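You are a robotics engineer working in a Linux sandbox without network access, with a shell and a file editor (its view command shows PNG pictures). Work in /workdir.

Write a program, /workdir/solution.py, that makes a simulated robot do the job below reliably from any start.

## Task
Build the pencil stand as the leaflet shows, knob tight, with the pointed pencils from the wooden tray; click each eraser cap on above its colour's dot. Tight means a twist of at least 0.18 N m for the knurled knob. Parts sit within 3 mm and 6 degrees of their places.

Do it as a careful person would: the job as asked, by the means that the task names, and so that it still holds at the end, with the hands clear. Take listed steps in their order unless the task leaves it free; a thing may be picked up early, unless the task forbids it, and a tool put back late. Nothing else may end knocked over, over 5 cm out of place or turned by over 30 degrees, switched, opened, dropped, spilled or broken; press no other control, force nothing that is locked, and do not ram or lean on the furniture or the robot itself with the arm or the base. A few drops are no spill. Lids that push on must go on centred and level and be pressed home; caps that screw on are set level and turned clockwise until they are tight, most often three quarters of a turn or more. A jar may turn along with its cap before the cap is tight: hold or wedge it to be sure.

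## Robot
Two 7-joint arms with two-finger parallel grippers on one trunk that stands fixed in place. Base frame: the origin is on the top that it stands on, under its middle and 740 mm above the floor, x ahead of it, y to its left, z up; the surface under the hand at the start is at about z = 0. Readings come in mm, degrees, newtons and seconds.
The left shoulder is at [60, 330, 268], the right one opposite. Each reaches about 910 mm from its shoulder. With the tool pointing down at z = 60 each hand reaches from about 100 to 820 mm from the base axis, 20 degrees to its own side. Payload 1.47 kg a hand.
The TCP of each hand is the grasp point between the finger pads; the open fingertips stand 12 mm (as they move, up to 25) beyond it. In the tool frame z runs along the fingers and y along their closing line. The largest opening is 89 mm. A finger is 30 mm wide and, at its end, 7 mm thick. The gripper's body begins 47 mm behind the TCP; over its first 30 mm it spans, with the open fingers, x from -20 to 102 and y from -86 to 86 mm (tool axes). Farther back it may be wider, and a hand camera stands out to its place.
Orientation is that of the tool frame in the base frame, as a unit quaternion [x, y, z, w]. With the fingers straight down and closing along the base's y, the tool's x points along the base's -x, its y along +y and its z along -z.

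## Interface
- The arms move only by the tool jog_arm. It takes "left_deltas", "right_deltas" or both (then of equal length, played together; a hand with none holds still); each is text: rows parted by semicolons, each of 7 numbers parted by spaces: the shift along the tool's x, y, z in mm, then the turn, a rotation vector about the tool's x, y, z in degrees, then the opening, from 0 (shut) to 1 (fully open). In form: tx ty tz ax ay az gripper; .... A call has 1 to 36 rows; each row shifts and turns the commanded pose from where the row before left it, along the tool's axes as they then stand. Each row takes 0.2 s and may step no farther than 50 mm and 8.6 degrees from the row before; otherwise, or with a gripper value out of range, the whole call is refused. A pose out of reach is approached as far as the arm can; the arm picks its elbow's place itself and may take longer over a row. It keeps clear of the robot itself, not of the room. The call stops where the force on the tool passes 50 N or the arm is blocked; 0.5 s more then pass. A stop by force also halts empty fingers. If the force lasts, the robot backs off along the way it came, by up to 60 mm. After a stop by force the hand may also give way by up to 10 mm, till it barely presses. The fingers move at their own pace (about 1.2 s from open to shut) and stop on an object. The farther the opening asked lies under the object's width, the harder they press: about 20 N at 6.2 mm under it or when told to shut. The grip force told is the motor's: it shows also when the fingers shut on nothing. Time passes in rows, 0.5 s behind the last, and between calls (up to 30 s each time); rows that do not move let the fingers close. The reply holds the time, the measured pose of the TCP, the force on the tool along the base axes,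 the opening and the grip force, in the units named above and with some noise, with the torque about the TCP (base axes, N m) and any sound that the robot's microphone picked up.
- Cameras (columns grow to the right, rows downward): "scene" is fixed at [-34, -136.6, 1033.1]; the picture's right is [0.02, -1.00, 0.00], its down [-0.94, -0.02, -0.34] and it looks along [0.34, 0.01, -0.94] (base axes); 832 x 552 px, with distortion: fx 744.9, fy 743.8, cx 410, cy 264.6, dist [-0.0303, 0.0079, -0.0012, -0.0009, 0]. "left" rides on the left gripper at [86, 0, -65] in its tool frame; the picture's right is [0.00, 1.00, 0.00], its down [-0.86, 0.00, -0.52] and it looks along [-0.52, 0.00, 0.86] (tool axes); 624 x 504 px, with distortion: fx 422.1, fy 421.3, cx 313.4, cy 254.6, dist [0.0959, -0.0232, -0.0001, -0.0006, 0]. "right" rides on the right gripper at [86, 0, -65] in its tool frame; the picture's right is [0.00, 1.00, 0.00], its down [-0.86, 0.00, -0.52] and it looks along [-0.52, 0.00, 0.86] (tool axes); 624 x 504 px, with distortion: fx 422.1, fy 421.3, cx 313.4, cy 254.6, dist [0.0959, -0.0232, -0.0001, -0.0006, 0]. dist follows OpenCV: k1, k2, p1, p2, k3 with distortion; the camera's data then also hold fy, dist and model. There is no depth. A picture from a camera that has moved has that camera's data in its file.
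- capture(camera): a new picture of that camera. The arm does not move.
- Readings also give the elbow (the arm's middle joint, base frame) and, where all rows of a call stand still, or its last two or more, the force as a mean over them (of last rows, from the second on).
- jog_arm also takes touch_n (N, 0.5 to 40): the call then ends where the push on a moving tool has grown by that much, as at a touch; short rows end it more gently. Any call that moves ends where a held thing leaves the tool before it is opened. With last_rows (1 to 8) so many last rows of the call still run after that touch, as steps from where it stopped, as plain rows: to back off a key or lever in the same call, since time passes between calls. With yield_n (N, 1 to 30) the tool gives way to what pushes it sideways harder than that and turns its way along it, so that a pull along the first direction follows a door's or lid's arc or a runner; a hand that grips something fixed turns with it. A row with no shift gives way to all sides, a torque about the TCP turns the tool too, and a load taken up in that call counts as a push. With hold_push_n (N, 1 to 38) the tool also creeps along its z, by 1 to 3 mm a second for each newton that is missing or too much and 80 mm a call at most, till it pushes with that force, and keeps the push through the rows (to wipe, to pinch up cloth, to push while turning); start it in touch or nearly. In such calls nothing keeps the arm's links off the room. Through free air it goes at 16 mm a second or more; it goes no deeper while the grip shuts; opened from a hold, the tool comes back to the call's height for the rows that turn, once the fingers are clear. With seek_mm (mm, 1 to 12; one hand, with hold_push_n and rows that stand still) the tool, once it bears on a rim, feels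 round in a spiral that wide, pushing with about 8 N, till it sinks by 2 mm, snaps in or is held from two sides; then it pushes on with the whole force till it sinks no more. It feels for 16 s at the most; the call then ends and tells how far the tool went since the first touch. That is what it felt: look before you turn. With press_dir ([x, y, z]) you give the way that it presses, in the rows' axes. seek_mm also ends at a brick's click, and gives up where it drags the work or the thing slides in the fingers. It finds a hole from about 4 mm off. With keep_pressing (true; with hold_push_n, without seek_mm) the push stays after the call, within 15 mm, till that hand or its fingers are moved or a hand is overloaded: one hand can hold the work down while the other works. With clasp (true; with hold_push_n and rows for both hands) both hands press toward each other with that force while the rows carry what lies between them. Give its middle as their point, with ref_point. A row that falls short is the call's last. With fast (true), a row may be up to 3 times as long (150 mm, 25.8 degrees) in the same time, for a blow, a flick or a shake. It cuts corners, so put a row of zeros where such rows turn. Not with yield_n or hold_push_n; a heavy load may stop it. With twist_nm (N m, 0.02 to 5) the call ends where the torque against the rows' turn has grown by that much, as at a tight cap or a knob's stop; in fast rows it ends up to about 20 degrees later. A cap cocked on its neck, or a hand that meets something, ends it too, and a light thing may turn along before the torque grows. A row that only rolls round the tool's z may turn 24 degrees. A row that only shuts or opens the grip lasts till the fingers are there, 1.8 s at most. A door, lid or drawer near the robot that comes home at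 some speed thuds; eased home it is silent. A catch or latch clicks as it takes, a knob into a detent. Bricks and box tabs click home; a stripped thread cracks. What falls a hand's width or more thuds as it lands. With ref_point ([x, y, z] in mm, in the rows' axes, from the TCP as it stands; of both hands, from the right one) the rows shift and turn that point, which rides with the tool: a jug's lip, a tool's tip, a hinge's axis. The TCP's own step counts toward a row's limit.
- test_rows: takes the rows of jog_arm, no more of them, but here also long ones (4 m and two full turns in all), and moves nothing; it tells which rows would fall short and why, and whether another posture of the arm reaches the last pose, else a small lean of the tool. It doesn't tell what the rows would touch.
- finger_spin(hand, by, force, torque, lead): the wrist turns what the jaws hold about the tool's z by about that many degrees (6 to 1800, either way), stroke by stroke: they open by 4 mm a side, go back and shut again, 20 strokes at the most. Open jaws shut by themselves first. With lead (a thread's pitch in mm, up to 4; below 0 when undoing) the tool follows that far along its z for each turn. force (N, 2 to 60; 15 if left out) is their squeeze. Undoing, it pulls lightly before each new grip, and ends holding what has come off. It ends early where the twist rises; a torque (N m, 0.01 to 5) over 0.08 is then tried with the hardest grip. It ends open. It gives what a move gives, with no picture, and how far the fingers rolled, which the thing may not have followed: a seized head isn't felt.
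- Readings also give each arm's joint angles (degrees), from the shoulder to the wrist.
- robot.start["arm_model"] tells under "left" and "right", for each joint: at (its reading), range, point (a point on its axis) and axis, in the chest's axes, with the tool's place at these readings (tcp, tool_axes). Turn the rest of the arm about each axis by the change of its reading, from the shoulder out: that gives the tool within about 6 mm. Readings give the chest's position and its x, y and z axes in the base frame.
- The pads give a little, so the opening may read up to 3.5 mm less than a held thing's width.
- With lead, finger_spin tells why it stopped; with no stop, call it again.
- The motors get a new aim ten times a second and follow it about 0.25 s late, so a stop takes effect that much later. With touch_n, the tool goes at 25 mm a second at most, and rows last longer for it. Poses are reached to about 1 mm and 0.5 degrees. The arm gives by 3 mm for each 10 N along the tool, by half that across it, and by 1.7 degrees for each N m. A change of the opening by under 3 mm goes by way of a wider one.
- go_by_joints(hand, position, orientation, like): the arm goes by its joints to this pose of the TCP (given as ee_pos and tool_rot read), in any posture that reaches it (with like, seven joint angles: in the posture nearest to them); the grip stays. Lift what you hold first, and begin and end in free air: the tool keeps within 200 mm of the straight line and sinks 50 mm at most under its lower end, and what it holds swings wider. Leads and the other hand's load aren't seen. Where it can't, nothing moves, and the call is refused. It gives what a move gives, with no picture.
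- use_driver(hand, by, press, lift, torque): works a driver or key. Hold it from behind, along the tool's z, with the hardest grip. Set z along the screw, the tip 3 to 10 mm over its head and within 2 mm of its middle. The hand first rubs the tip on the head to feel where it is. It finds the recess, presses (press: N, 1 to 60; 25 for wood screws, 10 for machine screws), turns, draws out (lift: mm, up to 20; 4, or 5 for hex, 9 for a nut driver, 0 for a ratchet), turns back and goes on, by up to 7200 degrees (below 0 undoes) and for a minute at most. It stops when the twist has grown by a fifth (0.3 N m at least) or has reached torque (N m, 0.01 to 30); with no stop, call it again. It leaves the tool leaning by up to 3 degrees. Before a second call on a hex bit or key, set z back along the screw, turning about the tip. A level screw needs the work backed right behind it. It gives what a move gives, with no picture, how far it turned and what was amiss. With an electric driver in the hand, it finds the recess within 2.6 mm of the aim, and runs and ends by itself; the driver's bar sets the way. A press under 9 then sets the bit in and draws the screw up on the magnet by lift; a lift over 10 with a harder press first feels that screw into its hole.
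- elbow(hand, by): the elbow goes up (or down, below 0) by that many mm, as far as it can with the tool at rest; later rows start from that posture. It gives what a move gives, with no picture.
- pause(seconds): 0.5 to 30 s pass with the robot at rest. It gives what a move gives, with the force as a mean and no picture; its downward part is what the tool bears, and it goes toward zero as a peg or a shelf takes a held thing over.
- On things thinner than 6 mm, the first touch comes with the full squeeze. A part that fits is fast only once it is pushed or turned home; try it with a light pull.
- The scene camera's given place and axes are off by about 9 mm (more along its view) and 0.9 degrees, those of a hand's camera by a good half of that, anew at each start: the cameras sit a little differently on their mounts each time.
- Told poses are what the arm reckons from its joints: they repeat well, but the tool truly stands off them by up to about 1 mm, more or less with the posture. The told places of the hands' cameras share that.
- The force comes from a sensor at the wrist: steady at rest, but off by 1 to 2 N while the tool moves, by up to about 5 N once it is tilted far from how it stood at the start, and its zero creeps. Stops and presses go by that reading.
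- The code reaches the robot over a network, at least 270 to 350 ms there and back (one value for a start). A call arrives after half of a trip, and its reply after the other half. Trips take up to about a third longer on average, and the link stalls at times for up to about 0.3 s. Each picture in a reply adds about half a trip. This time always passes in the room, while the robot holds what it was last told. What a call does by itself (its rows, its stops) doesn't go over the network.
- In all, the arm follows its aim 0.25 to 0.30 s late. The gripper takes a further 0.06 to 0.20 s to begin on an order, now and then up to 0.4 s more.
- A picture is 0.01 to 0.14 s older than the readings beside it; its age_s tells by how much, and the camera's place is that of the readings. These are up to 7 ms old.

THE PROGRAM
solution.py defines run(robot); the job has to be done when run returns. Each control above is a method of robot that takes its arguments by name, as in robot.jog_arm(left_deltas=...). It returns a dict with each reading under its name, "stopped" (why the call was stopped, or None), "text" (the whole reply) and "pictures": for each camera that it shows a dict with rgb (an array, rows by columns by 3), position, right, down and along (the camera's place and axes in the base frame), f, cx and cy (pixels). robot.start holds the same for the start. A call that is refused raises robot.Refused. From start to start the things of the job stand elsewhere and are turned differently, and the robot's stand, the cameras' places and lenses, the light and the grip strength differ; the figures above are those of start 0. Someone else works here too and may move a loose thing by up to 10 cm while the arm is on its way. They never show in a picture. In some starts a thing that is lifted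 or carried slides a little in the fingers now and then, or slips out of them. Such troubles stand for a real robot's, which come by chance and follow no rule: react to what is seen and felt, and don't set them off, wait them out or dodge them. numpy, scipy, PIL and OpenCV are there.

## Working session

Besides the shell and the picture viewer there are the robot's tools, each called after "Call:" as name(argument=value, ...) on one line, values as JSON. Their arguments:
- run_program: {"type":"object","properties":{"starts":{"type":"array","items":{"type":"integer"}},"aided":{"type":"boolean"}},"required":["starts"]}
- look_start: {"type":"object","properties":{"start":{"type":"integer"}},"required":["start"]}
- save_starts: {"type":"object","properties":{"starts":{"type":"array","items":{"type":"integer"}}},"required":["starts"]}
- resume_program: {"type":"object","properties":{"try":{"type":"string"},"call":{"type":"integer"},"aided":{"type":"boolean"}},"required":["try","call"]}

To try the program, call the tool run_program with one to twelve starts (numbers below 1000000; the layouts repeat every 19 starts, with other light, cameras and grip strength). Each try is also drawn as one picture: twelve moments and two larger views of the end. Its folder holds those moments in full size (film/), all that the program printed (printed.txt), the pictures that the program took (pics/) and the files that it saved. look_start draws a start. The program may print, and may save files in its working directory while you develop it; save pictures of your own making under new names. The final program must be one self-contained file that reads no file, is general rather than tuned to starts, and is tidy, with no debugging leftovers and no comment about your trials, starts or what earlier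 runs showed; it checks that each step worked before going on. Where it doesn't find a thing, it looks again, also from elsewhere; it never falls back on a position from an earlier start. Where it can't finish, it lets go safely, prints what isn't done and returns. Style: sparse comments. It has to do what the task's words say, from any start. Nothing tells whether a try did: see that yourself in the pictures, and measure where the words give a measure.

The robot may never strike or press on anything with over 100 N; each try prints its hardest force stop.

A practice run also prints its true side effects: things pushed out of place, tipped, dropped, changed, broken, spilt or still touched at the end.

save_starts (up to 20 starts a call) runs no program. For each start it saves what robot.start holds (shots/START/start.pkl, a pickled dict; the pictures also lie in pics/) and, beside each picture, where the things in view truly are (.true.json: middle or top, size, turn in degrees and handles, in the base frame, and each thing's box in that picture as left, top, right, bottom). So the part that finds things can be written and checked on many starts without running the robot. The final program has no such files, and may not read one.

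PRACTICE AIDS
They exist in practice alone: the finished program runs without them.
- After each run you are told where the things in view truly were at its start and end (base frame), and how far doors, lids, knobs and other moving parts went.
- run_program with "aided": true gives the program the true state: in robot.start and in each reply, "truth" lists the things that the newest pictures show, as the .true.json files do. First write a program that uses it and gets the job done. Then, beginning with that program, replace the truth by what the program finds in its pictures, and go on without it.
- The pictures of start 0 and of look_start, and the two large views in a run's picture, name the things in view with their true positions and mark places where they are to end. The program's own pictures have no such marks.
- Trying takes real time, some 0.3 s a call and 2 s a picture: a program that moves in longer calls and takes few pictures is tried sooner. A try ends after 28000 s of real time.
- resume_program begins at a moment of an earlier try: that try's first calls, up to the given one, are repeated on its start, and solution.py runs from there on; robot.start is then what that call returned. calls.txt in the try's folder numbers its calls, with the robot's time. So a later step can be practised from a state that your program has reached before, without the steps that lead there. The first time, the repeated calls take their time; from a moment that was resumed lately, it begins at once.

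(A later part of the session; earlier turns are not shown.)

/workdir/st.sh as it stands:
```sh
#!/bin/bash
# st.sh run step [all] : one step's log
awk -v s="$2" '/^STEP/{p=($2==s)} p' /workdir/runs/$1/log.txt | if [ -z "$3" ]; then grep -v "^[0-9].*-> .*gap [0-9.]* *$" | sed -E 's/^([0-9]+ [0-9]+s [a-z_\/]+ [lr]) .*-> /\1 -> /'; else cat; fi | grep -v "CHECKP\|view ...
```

```bash
cd /workdir; python3 sm.py '021*' | cut -c1-420; echo; ./st.sh 021_start35 4 | grep -v "TOUCH" | awk 'NR<26' | cut -c1-200; ./st.sh 021_start29 6 | head -12;  grep "spot sign" runs/021_start29/log.txt | head -1
```

```text
021_start19 ['1466'] [3: inspectx3 grippedx2] [6: SLIP] [8: SLIP SLIP surveyx1 sunkx4] [9: SLIP sunkx4] [13: sunkx4] [15: inspectx2] [16: DROPPED inspectx2 grippedx2 surveyx3 topx2 loweredx15] => FINISHED real 1255 cpu 89
021_start21 ['1070'] [8: SLIP] [9: SLIP] [13: sunkx3] [17: relay] => <run_path>.Trouble: no hand can take the blue cap
021_start22 ['1868'] [3: SLIP PUT_DOWN inspectx2 grippedx2] [5: thud DROPPED inspectx2 grippedx2 checkx4 surveyx1] [8: SLIP] [10: SLIP sunkx3] [14: topx2] [18: PUT_DOWN PUT_DOWN PUT_DOWN PUT_DOWN PUT_DOWN PUT_DOWN inspectx9 grippedx7 topx36 loweredx12] => <run_path>.Trouble: the purple cap doesn't go on
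021_start23 ['1283'] [8: SLIP surveyx1] [10: SLIP sunkx5] [11: sunkx3] => FINISHED real 1217 cpu 84
021_start26 ['1370'] [1: DROPPED inspectx2 grippedx2 surveyx1] [4: REFUSED meet short] [8: SLIP PUT_DOWN grippedx2 sunkx7] [9: SLIP SLIP sunkx4] [10: sunkx3] [17: SLIP checkx2] [19: checkx2] => FINISHED real 1247 cpu 89
021_start28 ['1194'] [9: SLIP topx2] [10: SLIP] [11: SLIP] [17: topx2] => FINISHED real 1067 cpu 85
021_start29 ['839'] [1: loweredx2] [6: inspectx3 surveyx39] => <run_path>.Trouble: the sign wasn't found
021_start31 ['1341'] [3: loweredx6] [6: thud DROPPED inspectx2 grippedx2 surveyx1 loweredx3] [10: SLIP] [13: PUT_DOWN grippedx2 sunkx7] [14: checkx2] [15: SLIP PUT_DOWN inspectx2 grippedx2] [17: SLIP PUT_DOWN inspectx2 grippedx2] => FINISHED real 1155 cpu 86
021_start33 ['1208'] [8: SLIP] [9: SLIP sunkx3] [10: SLIP] [12: REFUSED SLIP] [13: SLIP] [17: SLIP SLIP] [18: inspectx2] => FINISHED real 1064 cpu 67
021_start35 ['1392'] [4: inspectx6 surveyx140] => <run_path>.Trouble: the top collar wasn't found
021_start37 ['1234'] [6: loweredx3] [9: sunkx3] [10: sunkx3] [15: checkx2] => FINISHED real 1059 cpu 93

STEP 4 top collar real 413 cpu 49
 # sight top collar 1 0.55 (([659.18, 57.99, 0. ]), 0.0)
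 # refined top collar [659.4 58.53 10.23] 0.0 0.0 0.65
 TRUE top collar [659.0, 58.0, 10.0] yaw 155.0 tilt 0 err [-0.4 -0.5 -0.2]
 # plan ('left', 'Seat', 3.9)
 # sight top collar 2 0.61 (([659.68, 58.81, 0. ]), 0.0)
 # refined top collar [659.44 58.6 10.24] 0.0 0.0 0.65
 TRUE top collar [659.0, 58.0, 10.0] yaw 155.0 tilt 0 err [-0.4 -0.6 -0.2]
 # gripped 0.0 30.6 [0.36 -0.1 0.24]
 # sight top collar 1 0.0 (([672.45, 60.99, 0. ]), 0.0)
 # spot top collar 1 0.26 (([753.27, 48.19, 10. ]), 0.0)
 # spot top collar 4 0.34 (([751.32, 49.77, 15.3 ]), 89.99999999999999)
 # spot top collar 5 0.38 (([388.72, -198.65, 29.4 ]), 89.99999999999999)
 # spot top collar 4 0.36 (([446.36, 330.33, 10. ]), 0.0)
 # spot top collar 12 0.38 (([388.72, -198.65, 29.4 ]), 89.99999999999999)
 # spot top collar 2 0.28 (([309.08, -129.96, 15.3 ]), 89.99999999999999)
 # spot top collar 4 0.16 (([386.3 , -190.74, 15.3 ]), 89.99999999999999)
 # spot top collar 0 0.0 None
 # spot top collar 2 0.08 (([347.04, -256.67, 29.4 ]), 89.99999999999999)
 # spot top collar 2 0.33 (([297.88, -133.03, 15.3 ]), 89.99999999999999)
 # spot top collar 18 0.35 (([446.62, 331.78, 10. ]), 0.0)
 # spot top collar 0 0.0 None
 # spot top collar 2 0.19 (([724.76, -441.29, 15.3 ]), 89.99999999999999)
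 # spot top collar 4 0.29 (([443.33, 331.66, 10. ]), 0.0)
 # spot top collar 4 0.23 (([448.1 , 342.16, 10. ]), 0.0)
STEP 6 sign real 574 cpu 44
 # sight sign 1 0.31 (([560.01, 328.07, 0. ]), 0.0)
 # spot sign 4 0.06 (([540.2 , 340.06, 19.4 ]), 0.0)
 # spot sign 6 0.58 (([559.45, 327.33, 19.4 ]), 0.0)
 # sight sign 1 0.35 (([560.13, 328. , 0. ]), 0.0)
 # spot sign 1 0.08 (([547.45, 307.65, 19.4 ]), 0.0)
 # spot sign 5 0.27 (([536.85, 509.08, 19.4 ]), 0.0)
 # spot sign 7 0.51 (([283.37, 343.42, 19.4 ]), 0.0)
 # spot sign 5 0.28 (([545.44, 77.83, 19.4 ]), 0.0)
 # spot sign 12 0.51 (([283.37, 343.42, 19.4 ]), 0.0)
 # sight sign 1 0.31 (([273.28, 334.3 , 0. ]), 0.0)
 # spot sign 5 0.29 (([273.42, 335.38, 19.4 ]), 0.0)
  # spot sign 86 0.77 (array([559.36, 327.42,  19.4 ]), 0.0)
```

```bash
cd /workdir && wc -l src/*.py dev/*.py && cat src/a_head.py src/b_arm.py
```

```text
   109 src/a_head.py
   143 src/b_arm.py
   195 src/c_hand.py
   280 src/d_view.py
   203 src/e_parts.py
   324 src/g_cell.py
   280 src/h_grip.py
   239 src/j_job.py
    31 dev/collect.py
    32 dev/common.py
    14 dev/full.py
    19 dev/geom.py
    53 dev/lib0.py
    69 dev/rec.py
    24 dev/t1.py
  2015 total
"""Builds the pencil stand. Lengths are in mm and angles in degrees, in the base frame."""
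from contextlib import suppress
from functools import lru_cache

import cv2
import numpy as np
from scipy.optimize import least_squares
from scipy.sparse.csgraph import dijkstra
from scipy.spatial.transform import Rotation

UP = np.array([0.0, 0.0, 1.0])
FULL_GAP = 88.8
CAMERA_PLACE, CAMERA_PITCH = np.array([86.0, 0.0, -65.0]), 31.2
CAMERA_AXES = Rotation.from_euler("zy", [90, -CAMERA_PITCH], degrees=True).as_matrix()


class Trouble(Exception):
    """A step can't go on as planned."""


class Blocked(Trouble):
    """The arm doesn't get to a pose."""


class Dropped(Trouble):
    """The held part has left the fingers."""


def vec(*values):
    return np.array(values, float)


def unit(v):
    return v / (np.linalg.norm(v, axis=-1, keepdims=True) + 1e-12)


def wrap(angle, period=360.0):
    return (angle + period / 2) % period - period / 2


def towards(angle):
    a = np.radians(angle)
    return np.stack([np.cos(a), np.sin(a), 0 * a], -1)


def bearing(v):
    return np.degrees(np.arctan2(v[..., 1], v[..., 0]))


def grid(*ranges):
    return np.array(np.meshgrid(*ranges), float).reshape(len(ranges), -1)


def at_height(p, z):
    return vec(p[0], p[1], z)


def turned(rotvec):
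    return Rotation.from_rotvec(rotvec, degrees=True).as_matrix()


def rotvec_of(matrix):
    return Rotation.from_matrix(matrix).as_rotvec(degrees=True)


def tool_axes(heading, lean=0.0):
    """The camera stands towards the heading; the fingers lean that way from straight down."""
    heading, lean = np.broadcast_arrays(np.asarray(heading, float), np.radians(lean))
    ahead, sin, cos = towards(heading), np.sin(lean)[..., None], np.cos(lean)[..., None]
    x, z = ahead * cos + UP * sin, ahead * sin - UP * cos
    return np.stack([x, np.cross(z, x), z], -1)


class Pose:
    """A place with its axes as columns, or an array of such."""

    def __init__(self, p, axes=np.eye(3)):
        self.p, self.axes = np.array(p, float), axes

    @classmethod
    def upright(cls, p, yaw=0.0):
        return cls(p, turned(np.multiply.outer(yaw, UP)))

    @property
    def yaw(self):
        return bearing(self.axes[..., 0])

    @property
    def tilt(self):
        return np.degrees(np.arccos(np.clip(self.axes[..., 2, 2], -1, 1)))

    def __call__(self, points):
        return self.p + points @ self.axes.T

    def __mul__(self, inner):
        return Pose(self.p + (self.axes @ inner.p[..., None])[..., 0], self.axes @ inner.axes)

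    def __getitem__(self, k):
        return Pose(np.broadcast_to(self.p, self.axes.shape[:-1])[k], self.axes[k])

    def inverse(self):
        back = np.swapaxes(self.axes, -1, -2)
        return Pose(-(back @ self.p[..., None])[..., 0], back)

    def raised(self, by):
        return Pose(self.p + by * UP, self.axes)

    def nudged(self, delta):
        return Pose(self.p + delta[:3], turned(delta[3:]) @ self.axes)


# ---------------------------------------------------------------- kinematics

class Chain:
    """Forward and inverse kinematics of one arm, on batches of postures."""

    def __init__(self, start, side):
        model = start["arm_model"][side]
        chest, axes = np.array(start["chest position"]), np.array(start["chest axes"])
        self.zero = np.array(model["at"], float)
        self.low, self.high = np.array(model["range"], float).T
        self.points = chest + np.array(model["point"]) @ axes
        self.axes = unit(np.array(model["axis"]) @ axes)
        self.tcp = chest + np.array(model["tcp"]) @ axes
        self.tool = Rotation.from_matrix((np.array(model["tool_axes"]) @ axes).T).as_matrix()
        self.shoulder = self.points[0]
        self.sense = np.sign(self.axes[0, 2])
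        self.skew = np.cross(np.eye(3), self.axes[:, None])

    def forward(self, q):
        """Joint points, joint axes, the TCP and the tool's axes."""
        delta = np.radians(np.atleast_2d(q) - self.zero)[..., None, None]
        rot, shift = np.tile(np.eye(3), (len(delta), 1, 1)), np.zeros((len(delta), 3))
        points, axes = [], []
        for i, k in enumerate(self.skew):
            points.append(rot @ self.points[i] + shift)
            axes.append(rot @ self.axes[i])
            rot = rot @ (np.eye(3) + np.sin(delta[:, i]) * k + (1 - np.cos(delta[:, i])) * (k @ k))
            shift = points[-1] - rot @ self.points[i]
        return np.stack(points, 1), np.stack(axes, 1), rot @ self.tcp + shift, rot @ self.tool

    def seed(self, p, axes):
        wrist = p - 247 * axes[..., 2] - self.shoulder
        azimuth = bearing(wrist)
        heading = bearing(axes[..., 1]) + 90
        q = np.tile(vec(0, -10, 0, 115, 0, 70, 0), (len(p), 1))
        q[:, 0] = self.sense * azimuth
        q[:, 6] = self.sense * wrap(azimuth - heading)
        return q

    def pose(self, q):
        return Pose(*self.forward(q)[2:])

    def solve(self, poses, seed=None):
        """Elbow-up postures for the poses, and which of them reach."""
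        p, axes = poses.p.reshape(-1, 3), poses.axes.reshape(-1, 3, 3)
        count = max(len(p), len(axes))
        p, axes = np.broadcast_to(p, (count, 3)), np.broadcast_to(axes, (count, 3, 3))
        q = self.seed(p, axes) if seed is None else np.array(np.broadcast_to(seed, (count, 7)))
        free = [0, 1, 3, 4, 5, 6]
        for _ in range(30):
            points, joint_axes, tcp, tool = self.forward(q)
            error = np.hstack([(p - tcp) / 300, np.radians(rotvec_of(axes @ tool.transpose(0, 2, 1)))])
            jac = np.concatenate([np.cross(joint_axes, tcp[:, None] - points) / 300, joint_axes], 2)[:, free]
            step = np.linalg.solve(jac @ jac.transpose(0, 2, 1) + 2e-3 * np.eye(6), jac @ error[..., None])[..., 0]
            step = np.degrees(step)
            q[:, free] += step / np.maximum(1, np.abs(step).max(1, keepdims=True) / 20)
            if seed is None:
                q[:, 6] = wrap(q[:, 6])
            if np.abs(step).max() < 0.02:
                break
        return q, np.abs(error).max(1) < 0.004

    def ease(self, q):
        """How far a posture is from joint limits and singular ones; below 0 it won't do."""
        limits = np.minimum(q - self.low, self.high - q) - vec(8, 8, 8, 3, 8, 8, 6)
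        return np.minimum.reduce([limits.min(1), q[:, 3] - 36, q[:, 5] - 10])

    def bodies(self, q, gap, load=None):
        """Spheres round the links and round the hand with its load, as x, y, z, radius."""
        points, axes, tcp, tool = self.forward(q)
        shoulder, elbow, wrist = points[:, 1], points[:, 3], points[:, 5]
        top = tcp - 247 * tool[..., 2]
        links = [shoulder + (elbow - shoulder) * t for t in (0.0, 0.35, 0.7, 1.0)]
        links += [elbow + (wrist - elbow) * t for t in (0.2, 0.4, 0.6, 0.8, 1.0)]
        links += [top, top + 45 * tool[..., 2]]
        radii = vec(70, 68, 66, 66, 62, 70, 76, 76, 72, 52, 48)
        links = np.dstack([np.stack(links, 1), np.tile(radii, (len(tcp), 1))])
        local = hand_spheres(gap) if load is None else np.vstack([hand_spheres(gap), load])
        centres = tcp[:, None] + local[:, :3] @ tool.transpose(0, 2, 1)
        return links, np.dstack([centres, np.tile(local[:, 3], (len(tcp), 1))])


def fingertip(gap):
    """How far the fingertips stand beyond the TCP."""
    return np.interp(gap, [0, 18, 31, 44, 67, 89], [24.3, 24.8, 24.3, 23, 19, 12])


def hand_spheres(gap):
    end, half = fingertip(gap), gap / 2
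    spheres = [(0, 0, -160, 46), (86, 0, -68, 24), (66, 0, -90, 13), (48, 0, -104, 13)]
    for side in (-1, 1):
        spheres += [(3, side * 17, -122, 40), (4, side * 22, -90, 34)]
        spheres += [(x, side * y, -60, 14) for x in (-7, 17) for y in (12, 38)]
        spheres += [(0, side * (half + 24), end - 70, 20), (0, side * (half + 12), end - 46, 13)]
        spheres += [(x, side * (half + y), end - 1, 1) for x in (-14, 14) for y in (1, 6)]
        spheres += [(x, side * (half + 3.5), end - 3.5, 3.5) for x in (-11.5, -4, 4, 11.5)]
        spheres += [(x, side * (half + 5), end - 11, 5) for x in (-10, 0, 10)]
        spheres += [(x, side * (half + 7), end - z, 7) for x in (-8, 8) for z in (20, 32)]
    return np.array(spheres, float)


class Room:
    """What the arms keep clear of: the table, upright cylinders and boxes."""

    def __init__(self):
        self.cylinders = {}
        self.boxes = {}

    def put(self, name, p, radius, top):
        self.cylinders[name] = vec(p[0], p[1], radius, top)

    def put_box(self, name, pose, half):
        self.boxes[name] = pose, half

    def drop(self, name):
        self.cylinders.pop(name, None)
        self.boxes.pop(name, None)

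    def distance(self, spheres, skip=(), floor=None):
        """With floor, the fingers may come right down to the things that are no higher than that."""
        centres, radii = spheres[..., :3], spheres[..., 3]
        gaps = centres[..., 2] if floor is None else np.where(radii > 8, centres[..., 2] - floor, 1e3)
        lowest = -1 if floor is None else floor + 0.5
        for name, (x, y, radius, top) in self.cylinders.items():
            if name not in skip and top > lowest:
                side, above = np.hypot(centres[..., 0] - x, centres[..., 1] - y) - radius, centres[..., 2] - top
                gaps = np.minimum(gaps, outside(np.stack([side, above], -1)))
        for name, (pose, half) in self.boxes.items():
            if name not in skip and pose.p[2] + np.abs(pose.axes[2]) @ half > lowest:
                gaps = np.minimum(gaps, outside(np.abs((centres - pose.p) @ pose.axes) - half))
        return (gaps - radii).min(-1)


def outside(excess):
    """The signed distance from a body whose faces are exceeded by that much."""
    return np.linalg.norm(np.maximum(excess, 0), axis=-1) + np.minimum(excess.max(-1), 0)


def sphere_gap(a, b):
    return np.min([(np.linalg.norm(a[..., :3] - ball[..., None, :3], axis=-1) - a[..., 3]).min(-1) - ball[..., 3]
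                   for ball in np.moveaxis(b, -2, 0)], 0)
```

```bash
cd /workdir && cat src/c_hand.py src/d_view.py
```

```text
# ---------------------------------------------------------------- moving

class Hand:
    """One arm with its gripper and camera. aim is the commanded pose, now the measured one."""

    def __init__(self, robot, side, room):
        self.robot, self.side, self.room = robot, side, room
        self.chain = Chain(robot.start, side)
        self.other = self.parking = self.base = None
        self.holding = self.held = self.grip_gap = self.lay = None
        self.parked = self.snapped = False
        self.opening = FULL_GAP
        self.mount, self.setbacks, self.random = np.zeros(7), [], np.random.default_rng(0)
        self.read(robot.start)
        self.aim = self.now

    def read(self, reply):
        self.now = Pose(reply[self.side + "_ee_pos"], Rotation.from_quat(reply[self.side + "_tool_rot"]).as_matrix())
        self.q = np.array(reply[self.side + "_joint angles"], float)
        self.gap = reply[self.side + "_finger_gap"]
        self.force = np.array(reply[self.side + "_wrist_force"], float)
        self.stopped = reply.get("stopped") or ""
        self.snapped |= "snap" in reply.get("text", "")
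        if self.holding and (self.gap < self.grip_gap - min(4, self.grip_gap / 2) or "left the tool" in self.stopped):
            self.aim = self.now
            raise Dropped(f"the {self.holding.name} slipped out")
        return reply

    def load(self):
        if self.holding is None:
            return None
        spheres = self.holding.spheres()
        return np.c_[self.held(spheres[:, :3]), spheres[:, 3]]

    def clearance(self, q, other_q, skip=(), gap=None, load=None, floor=None):
        """The least distance to the room, and to the robot beyond a margin."""
        links, tool = self.chain.bodies(q, self.gap if gap is None else gap, load)
        column = np.array([[*self.chain.shoulder[:2], z, 62] for z in (30, 90, 150, 210)])
        other = np.concatenate(self.other.chain.bodies(other_q, FULL_GAP), 1)
        other = other[:, other[0, :, 3] > 15]
        return np.minimum.reduce([
            self.room.distance(tool, [*skip, self.side], floor),
            self.room.distance(links[:, 2:], [self.side]) - 10,
            sphere_gap(tool, links[:, :5]) - 4,
            sphere_gap(np.concatenate([tool, links[:, 7:]], 1), column) - 4,
            sphere_gap(np.concatenate([tool, links], 1), other) - 55])

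    def postures(self, poses, **options):
        """Postures for the poses, with their ease and their clearance; the other arm gives way if it is empty."""
        q, reached = self.chain.solve(poses)
        ease, clear = np.where(reached, self.chain.ease(q), -99), np.full(len(q), -99.0)
        if (ease > -5).any():
            clear[ease > -5] = self.clearance(q[ease > -5], self.other.q if self.other.holding else self.other.parking, **options)
        return q, ease, clear

    def dislike(self, poses):
        """A cost for each pose that is near to those at which the hand has failed."""
        cost = np.zeros(poses.axes.shape[:-2])
        for setback in self.setbacks:
            alike = (poses.axes * setback.axes).sum((-1, -2)) > 2.75
            cost += (np.linalg.norm(poses.p - setback.p, axis=-1) < 75) * (12 + 60 * alike)
        return cost

    def detours(self, ends):
        """Postures above the two ends and scattered between them."""
        poses = self.chain.pose(np.repeat(ends, 60, 0))
        rises = self.random.uniform(15, 280, (120, 1))
        shifts = rises * (UP + self.random.normal(0, 0.4, (120, 3)) * (np.arange(120) % 3 > 0)[:, None])
        above, reached = self.chain.solve(Pose(poses.p + shifts, poses.axes), np.repeat(ends, 60, 0))
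        above = above[reached]
        mixed = np.vstack([ends, above])[self.random.integers(len(above) + 2, size=(2, 240))]
        share, scatter = self.random.random((2, 240, 1))
        between = mixed[0] * share + mixed[1] * (1 - share) + scatter * self.random.normal(0, (25, 25, 0, 25, 20, 30, 40), (240, 7))
        q = np.vstack([above, between])
        return q[self.chain.ease(q) > -5]

    def route(self, goal, berth):
        """Postures to pass on a way to the goal that keeps that far from things, except near its ends."""
        def margins(q):
            away = np.linalg.norm(self.chain.pose(q).p[:, None] - places, axis=2) + np.abs(q[:, None] - ends).max(2)
            return self.clearance(q, self.other.q, load=load) - np.minimum((away / 4 + spare).min(1) - 3, berth)

        def passable(a, b):
            way = np.linspace(a, b, 3 + int(np.abs(b - a).max() / 2))
            return margins(way[1::5]).min() >= 0 and margins(way).min() >= 0

        ends, load = np.array([self.q, goal]), self.load()
        places, spare = self.chain.pose(ends).p, self.clearance(ends, self.other.q, load=load)
        if passable(*ends):
            return [goal]
        nodes = self.detours(ends)
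        nodes = np.vstack([ends, nodes[margins(nodes) > 0]])
        lengths = np.linalg.norm((nodes[:, None] - nodes) * vec(1.5, 1.5, 1, 1, 0.7, 0.7, 0.4), axis=2) + 20
        tested, doubt = {}, np.zeros(len(nodes))
        for _ in range(250):
            _, before = dijkstra(lengths + doubt, indices=1, return_predecessors=True)
            way = [0]
            while way[-1] > 1 or len(way) == 1:
                way.append(before[way[-1]])
            if way[-1] < 0:
                break
            for a, b in zip(way, way[1:]):
                if (a, b) not in tested:
                    tested[a, b] = passable(nodes[a], nodes[b])
                if not tested[a, b]:
                    lengths[a, b] = lengths[b, a] = np.inf
                    doubt[[a, b]] += 15
                    break
            else:
                return list(nodes[way[1:]])
        return None

    def go(self, pose, q=None):
        """Moves by the joints on a clear way; if it is stopped, it tries a wider one."""
        if q is None:
            (q,), (ease,), _ = self.postures(pose)
            if ease < -4:
                raise Blocked(f"the {self.side} arm can't reach {np.round(pose.p)}")
        self.parked = False
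        for berths in ((18, 10, 4, -4), (55, 35)):
            stops = next(filter(None, (self.route(q, berth) for berth in berths)), None)
            if stops and all(self.swing(stop, pose if stop is stops[-1] else None) for stop in stops):
                return
        self.setbacks.append(pose)
        raise Blocked(f"the {self.side} arm finds no way to {np.round(pose.p)}")

    def swing(self, q, pose=None):
        count = int(np.ceil(max(abs(q[0] - self.q[0]) / 60, np.abs(q - self.q)[1:6].max() / 80, 0.01)))
        *stages, last = np.linspace(self.q, q, count + 1)[1:]
        return all(self.reach(like) for like in stages) and self.reach(last, pose)

    def reach(self, like, pose=None):
        pose = pose or self.chain.pose(like)[0]
        try:
            self.read(self.robot.go_by_joints(hand=self.side, position=pose.p.tolist(), like=like.tolist(),
                                              orientation=Rotation.from_matrix(pose.axes).as_quat().tolist()))
            arrived = not self.stopped and np.linalg.norm(self.now.p - pose.p) < 8
        except self.robot.Refused:
            way = self.chain.pose(np.linspace(self.q, like, 2 + int(np.abs(like - self.q).max() / 15)))
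            arrived = all(self.slide(stop) for stop in [*way[1:-1], pose])
        self.aim = pose if arrived else self.now
        return arrived

    def jog(self, rows, **options):
        text = "; ".join(" ".join(f"{v:.4f}" for v in [*row, self.opening / FULL_GAP]) for row in rows)
        return self.read(self.robot.jog_arm(**{self.side + "_deltas": text}, **options))

    def slide(self, pose, step=25.0, **options):
        """Moves straight; tells whether it got there without a stop."""
        shift, turn = pose.p - self.aim.p, rotvec_of(self.aim.axes.T @ pose.axes)
        count = int(np.ceil(max(np.linalg.norm(shift) / step, np.linalg.norm(turn) / 8, 1)))
        for first in range(0, count, 36):
            rows = []
            for _ in range(min(36, count - first)):
                rows.append([*(self.aim.axes.T @ shift / count), *(turn / count)])
                self.aim = Pose(self.aim.p + shift / count, self.aim.axes @ turned(turn / count))
            if self.jog(rows, **options)["stopped"] or np.linalg.norm(self.now.p - self.aim.p) > 8:
                self.aim = self.now
                return False
        return True

    def circle(self, radius):
        """Swings out by the radius and spirals back in."""
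        spiral = np.r_[0, radius / 2, np.linspace(radius, 0.5, 34), 0][:, None] * towards(np.arange(37) * 40)
        shifts = np.diff(spiral, axis=0) @ self.aim.axes
        if self.jog(np.c_[shifts, 0 * shifts])["stopped"]:
            self.aim = self.now

    def press(self, force, seconds=1.2):
        """Pushes straight down with that force."""
        self.jog([np.zeros(6)] * round(seconds * 5), hold_push_n=force, press_dir=(-self.aim.axes[2]).tolist())
        self.aim = self.now

    def part(self):
        return self.now * self.held

    def set_fingers(self, opening):
        if abs(opening - self.opening) > 0.5:
            self.opening = float(np.clip(opening, 0, FULL_GAP))
            self.jog([np.zeros(6)] * 2)

    def rest(self):
        self.read(self.robot.pause(seconds=0.5))

    def look(self):
        self.rest()
        return View(self.robot.capture(camera=self.side)["pictures"][self.side], self)


def viewpoints(target, distance, heading, pitch):
    """Tool poses from which the camera looks at the target, pitched that far from straight down."""
    axes = tool_axes(heading, CAMERA_PITCH - np.asarray(pitch, float))
    return Pose(target - (axes @ CAMERA_AXES[:, 2]) * np.asarray(distance, float)[..., None] - axes @ CAMERA_PLACE, axes)


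# ---------------------------------------------------------------- seeing

# The ranges of hue, saturation and brightness, the last relative to the table's.
TONES = {"red": (-9, 10, 0.62, 2, 0.3, 9), "orange": (11, 36, 0.74, 2, 0.35, 9), "green": (100, 165, 0.42, 2, 0.12, 9),
         "blue": (196, 240, 0.36, 2, 0.2, 9), "purple": (255, 305, 0.3, 2, 0.15, 9), "pink": (-42, 3, 0.24, 0.76, 0.45, 9),
         "brass": (22, 58, 0.55, 2, 0.06, 9), "yellow": (33, 54, 0.68, 2, 0.45, 9), "black": (0, 360, -1, 0.52, -1, 0.5),
         "beech": (25, 38, 0.35, 0.72, 0.55, 9), "walnut": (11, 28, 0.22, 0.82, 0.12, 1.1),
         "white": (20, 44, 0.075, 0.25, 0.45, 9)}
MOUNT_SPREAD = vec(6, 6, 8, 1, 1, 1, 0.6)
COLOURS = ("red", "orange", "green", "blue", "purple", "pink")


class View:
    """A picture with its camera model; the hand's mount correction applies."""

    def __init__(self, picture, hand):
        self.hand, self.rgb, self.gap = hand, picture["rgb"], hand.gap
        self.told_axes = np.array([picture["right"], picture["down"], picture["along"]], float).T
        self.tool = Pose(hand.now.p, self.told_axes @ CAMERA_AXES.T)
        self.told_place = self.tool(CAMERA_PLACE)
        self.matrix = np.array([[picture["f"], 0, picture["cx"]],
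                                [0, picture.get("fy", picture["f"]), picture["cy"]], [0, 0, 1]])
        self.dist = np.array(picture.get("dist", np.zeros(5)), float)
        self.size = np.array(self.rgb.shape[1::-1])

    def camera(self):
        mount = self.hand.mount
        return self.told_place + self.told_axes @ mount[:3] + UP * mount[6], self.told_axes @ turned(mount[3:6])

    def project(self, points):
        place, axes = self.camera()
        local = (points - place) @ axes
        x, y = np.moveaxis(np.clip(local[..., :2] / np.maximum(local[..., 2:], 1), -1.5, 1.5), -1, 0)
        k1, k2, p1, p2, k3 = self.dist
        r = x * x + y * y
        scale = 1 + r * (k1 + r * (k2 + r * k3))
        flat = [x * scale + 2 * p1 * x * y + p2 * (r + 2 * x * x), y * scale + p1 * (r + 2 * y * y) + 2 * p2 * x * y]
        return np.stack(flat, -1) * self.matrix.diagonal()[:2] + self.matrix[:2, 2]

    def on_level(self, pixels, z):
        place, axes = self.camera()
        flat = cv2.undistortPoints(np.array(pixels, float).reshape(-1, 1, 2), self.matrix, self.dist)[:, 0]
        rays = np.c_[flat, np.ones(len(flat))] @ axes.T
        return place + rays * ((z - place[2]) / np.minimum(rays[:, 2:], -1e-3))

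    def scale(self, point):
        """Pixels for each mm at the point."""
        place, axes = self.camera()
        return self.matrix[0, 0] / max((point - place) @ axes[:, 2], 1)

    def shows(self, points, border=4):
        """Which points are in the picture and not behind a finger."""
        pixels = self.project(points)
        shown = ((pixels > border) & (pixels < self.size - 1 - border)).all(-1)
        eye, ends = self.tool.inverse()(self.camera()[0]), self.tool.inverse()(points)
        end, half = fingertip(self.gap), self.gap / 2
        for side in (-1, 1):
            shown &= ~crosses_box(eye, ends, vec(0, side * (half + 3.5), end - 20), vec(16.5, 5, 21.5))
            shown &= ~crosses_box(eye, ends, vec(0, side * (half + 9), end - 45), vec(17, 8, 35))
        return shown

    @lru_cache(6)
    def smooth(self):
        return cv2.GaussianBlur(self.rgb.astype(np.float32), (0, 0), 0.9)

    @lru_cache(6)
    def hsv(self):
        """Hue, saturation and brightness, with the table as neutral grey of brightness 1."""
        pixels = cv2.blur(self.smooth(), (5, 5))[::3, ::3].reshape(-1, 3)
        pixels = pixels[(pixels.min(1) > 45) & (pixels.max(1) < 215)]
        casts = np.log(pixels[:, [0, 2]] / pixels[:, 1:2])
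        counts, edges, _ = np.histogram2d(*casts.T, bins=44, range=[[-0.22, 0.22]] * 2)
        peak = edges[list(np.unravel_index(cv2.GaussianBlur(counts, (0, 0), 1.2).argmax(), counts.shape))]
        grey = pixels[np.linalg.norm(casts - peak - 0.005, axis=1) < 0.035]
        table = np.median(grey, 0) if len(grey) > 300 else vec(110, 106, 100)
        return cv2.split(cv2.cvtColor((self.smooth() / table).astype(np.float32), cv2.COLOR_RGB2HSV))

    @lru_cache(40)
    def mask(self, tone):
        """Where the tone shows, with the paler glare on brass and lacquer."""
        hue, saturation, value = self.hsv()
        first, last, pale, vivid, dark, bright = TONES[tone]
        mask = ((hue - first) % 360 <= last - first) & (saturation > pale) & (saturation < vivid) & (value > dark) & (value < bright)
        if tone == "brass":
            mask |= (np.abs(hue - 55) < 20) & (saturation > 0.1) & (self.smooth()[..., 0] > 235)
        if tone == "yellow":
            mask |= (np.abs(hue - 44.5) < 9.5) & (saturation > 0.5) & (value > 1.3)
        return mask

    def level(self, z, step):
        """A grid of places at height z, and the pixel that shows each."""
        corners = self.on_level(vec(0, 0, 1, 0, 1, 1, 0, 1).reshape(4, 2) * self.size, z)[:, :2]
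        eye = self.camera()[0][:2]
        low, high = np.maximum(corners.min(0), eye - 480), np.minimum(corners.max(0), eye + 480)
        ranges = [np.arange(a, max(a, b) + step, step, dtype=np.float32) for a, b in zip(low, high)]
        places = np.stack(np.meshgrid(*ranges, np.float32(z)), -1)[:, :, 0]
        pixels = [np.where(self.shows(rows)[..., None], self.project(rows), -9) for rows in np.array_split(places, 32)]
        return places, np.concatenate(pixels, dtype=np.float32)

    def from_above(self, tone, pixels):
        return cv2.remap(self.mask(tone).astype(np.float32), pixels, None, cv2.INTER_LINEAR)

    def blobs(self, mask, z, least, most):
        """Where the patches of the mask lie at height z whose area in square mm is in the range."""
        _, _, stats, centres = cv2.connectedComponentsWithStats(mask.astype(np.uint8))
        large = np.flatnonzero(stats[1:, 4] >= 12) + 1
        if not len(large):
            return []
        return [p for p, area in zip(self.on_level(centres[large], z), stats[large, 4])
                if least < area / self.scale(p) ** 2 < most]

    @lru_cache(6)
    def grain(self):
        """The direction of the edge at each pixel, as a complex number of twice its angle; near 0 where none is."""
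        slope = cv2.Sobel(self.smooth(), -1, 1, 0) / 8 + 1j * cv2.Sobel(self.smooth(), -1, 0, 1) / 8
        return ((slope ** 2).sum(2) / ((np.abs(slope) ** 2).sum(2) + 25)).astype(np.complex64)

    def at(self, layer, pixels):
        columns, rows = np.moveaxis(np.clip(np.round(pixels).astype(int), 0, self.size - 1), -1, 0)
        return layer[rows, columns]

    def edges(self, pixels, normals, reach):
        """How far along each normal the best edge lies, and how strong it is."""
        steps = np.arange(-reach - 1, reach + 1.01, 0.25)
        grid = (pixels[:, None] + normals[:, None] * steps[:, None]).astype(np.float32)
        profile = cv2.remap(self.smooth(), grid[..., 0], grid[..., 1], cv2.INTER_LINEAR, borderMode=cv2.BORDER_REPLICATE)
        slope = np.linalg.norm(profile[:, 8:] - profile[:, :-8], axis=2)
        steps = steps[4:-4]
        peaks = np.zeros(slope.shape, bool)
        peaks[:, 1:-1] = (slope[:, 1:-1] >= slope[:, :-2]) & (slope[:, 1:-1] > slope[:, 2:])
        best = (np.minimum(slope, 45) * peaks * np.exp(-0.5 * (steps / reach) ** 2)).argmax(1)
        strength = (slope * peaks)[np.arange(len(best)), best]
        weights = np.maximum(slope - 0.75 * strength[:, None], 0) * (np.abs(steps - steps[best, None]) < 1.3)
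        return (weights @ steps) / (weights.sum(1) + 1e-9), strength


def crosses_box(eye, ends, middle, half):
    way = ends - eye
    way = np.where(np.abs(way) < 1e-9, 1e-9, way)
    a, b = (middle - half - eye) / way, (middle + half - eye) / way
    enter, leave = np.minimum(a, b).max(-1), np.maximum(a, b).min(-1)
    return (enter < leave) & (enter < 1) & (leave > 0)


def ring(radius, z, centre=(0, 0), count=32, first=0.0):
    return vec(centre[0], centre[1], z) + radius * towards(first + np.arange(count) * 360 / count)


def lathe(*profile):
    return np.vstack([ring(radius, z) for radius, z in profile])


def block(x, y, bottom, top):
    return np.array([(i * x, j * y, z) for z in (bottom, top) for i, j in ((1, 1), (-1, 1), (-1, -1), (1, -1))], float)


def inside(polygon, pixels, margin=0.0):
    edges = np.roll(polygon, -1, 0) - polygon
    normals = unit(np.c_[edges[:, 1], -edges[:, 0]])
    return (((pixels[:, None] - polygon) * normals).sum(2) < margin).all(1)


class Shape:
    """Convex solids, seen by their outline, and closed lines on faces that look upward."""

    def __init__(self, solids=(), lines=()):
        pieces = [*solids, *lines]
        self.vertices = np.vstack(pieces)
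        groups = np.split(np.arange(len(self.vertices)), np.cumsum([len(piece) for piece in pieces])[:-1])
        self.solids, self.lines = groups[:len(solids)], groups[len(solids):]

    def hulls(self, pixels):
        return [group[cv2.convexHull(pixels[group].astype(np.float32), returnPoints=False)[:, 0]] for group in self.solids]

    def marks(self, view, pose):
        """Points on the visible edges, as two vertices and a share, with their normals in the picture."""
        pixels = view.project(pose(self.vertices))
        hulls = self.hulls(pixels)
        eye = pose.inverse()(view.camera()[0])
        lines = [line for line in self.lines if eye[2] > self.vertices[line[0], 2] + 10]
        found = []
        for loop in hulls + lines:
            after = np.roll(loop, -1)
            edges = pixels[after] - pixels[loop]
            ends = np.cumsum(np.linalg.norm(edges, axis=1))
            spots = (np.arange(0, 1, 1 / np.clip(ends[-1] // 3, 12, 110)) + 0.003) % 1 * ends[-1]
            k = np.searchsorted(ends, spots)
            share = 1 - (ends[k] - spots) / (np.linalg.norm(edges[k], axis=1) + 1e-9)
            mark = np.c_[loop[k], after[k], share, unit(np.c_[edges[k, 1], -edges[k, 0]])]
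            if any(loop is hull for hull in hulls):
                spots = pixels[loop[k]] + edges[k] * share[:, None]
                covered = [inside(pixels[hull], spots, 0.3) for hull in hulls if hull is not loop]
                mark = mark[~np.any(covered, 0)] if covered else mark
            found.append(mark)
        marks = np.vstack(found) if found else np.zeros((0, 5))
        return marks[view.shows(pose(self.points(marks)))]

    def cover(self, view, pose, inset):
        """The pixels within the outline, kept that far from it; a negative inset gives those just outside."""
        pixels = view.project(pose(self.vertices))
        corner, pad = np.floor(pixels.min(0)) - 20, int(round(abs(inset) * view.scale(pose.p)))
        canvas = np.zeros((np.clip(np.ptp(pixels, axis=0), 0, 1500) + 42).astype(int)[::-1], np.uint8)
        for hull in self.hulls(pixels):
            cv2.fillConvexPoly(canvas, np.round(pixels[hull] - corner).astype(np.int32), 1)
        kernel = cv2.getStructuringElement(cv2.MORPH_ELLIPSE, (2 * pad + 1,) * 2)
        if inset < 0:
            near = cv2.dilate(canvas, kernel)
            canvas = cv2.dilate(near, kernel) - near
        else:
            canvas = cv2.erode(canvas, kernel)
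        spots = np.argwhere(canvas)[:, ::-1] + corner
        return spots[((spots >= 0) & (spots < view.size)).all(1)]

    def points(self, marks):
        first, second = self.vertices[marks[:, 0].astype(int)], self.vertices[marks[:, 1].astype(int)]
        return first + (second - first) * marks[:, 2:3]


def fit(views, shape, pose, spread, reaches=(4, 2.5, 2), frame=np.eye(3), mount=False, keep=None):
    """Moves the pose till the shape's edges lie on those of the pictures.

    The spread tells how far it may be off along and about the frame's axes, 0 for not at all. With mount, the
    camera's seat is fitted too. Gives the pose and the least share of edges that any picture confirms.
    """
    free = np.flatnonzero(spread)
    spread = np.r_[np.array(spread, float)[free], MOUNT_SPREAD if mount else ()]
    x = np.r_[np.zeros(len(free)), views[0].hand.mount if mount else ()]

    def placed(x):
        if mount:
            views[0].hand.mount = x[len(free):].copy()
        return pose.nudged((np.bincount(free, x[:len(free)], 6).reshape(2, 3) @ frame.T).ravel())

    def misses(x):
        now = placed(x)
        return [((view.project(now(points)) - pixels) * normals).sum(1) for view, points, pixels, normals, _ in seen]

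    def residuals(x):
        miss = np.concatenate(misses(x))
        return np.r_[np.sign(miss) * np.sqrt(np.log1p((miss / (0.22 * reach)) ** 2)), x / spread]

    for reach in reaches:
        now, seen = placed(x), []
        for view in views:
            marks = shape.marks(view, now)
            if keep:
                marks = marks[keep(view, now(shape.points(marks)))]
            if len(marks) >= 8:
                points, normals = shape.points(marks), marks[:, 3:]
                pixels = view.project(now(points))
                offsets, strength = view.edges(pixels, normals, reach)
                good = strength > 7
                seen.append((view, points[good], (pixels + normals * offsets[:, None])[good], normals[good], len(marks)))
        if not seen:
            return pose, 0.0
        x = least_squares(residuals, x, diff_step=None, max_nfev=25, xtol=1e-4, ftol=1e-5).x
    return placed(x), min((np.abs(miss) < 1.0).sum() / entry[-1] for miss, entry in zip(misses(x), seen))


def search(views, shape, poses, radius):
    """Tries the poses at every level shift within the radius; gives the score and the place of each, best first."""
    step = 2.0 / max(view.scale(poses[0].p) for view in views)
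    shifts = grid(*[np.arange(-radius, radius + step, step)] * 2).T
    found = []
    for pose in poses:
        scores = []
        for view in views:
            marks = shape.marks(view, pose)
            if len(marks) >= 8:
                points = pose(shape.points(marks))
                pixels = view.project(points)
                slopes = np.stack([view.project(points + way) - pixels for way in np.eye(3)[:2]])
                grain = view.at(view.grain(), pixels + np.tensordot(shifts, slopes, 1))
                scores.append((grain @ (marks[:, 3] - 1j * marks[:, 4]) ** 2).real / len(marks))
        if scores:
            score = np.mean(scores, 0)
            found.append((score.max(), Pose(pose.p + np.r_[shifts[score.argmax()], 0], pose.axes)))
    return sorted(found, key=lambda entry: -entry[0])
```

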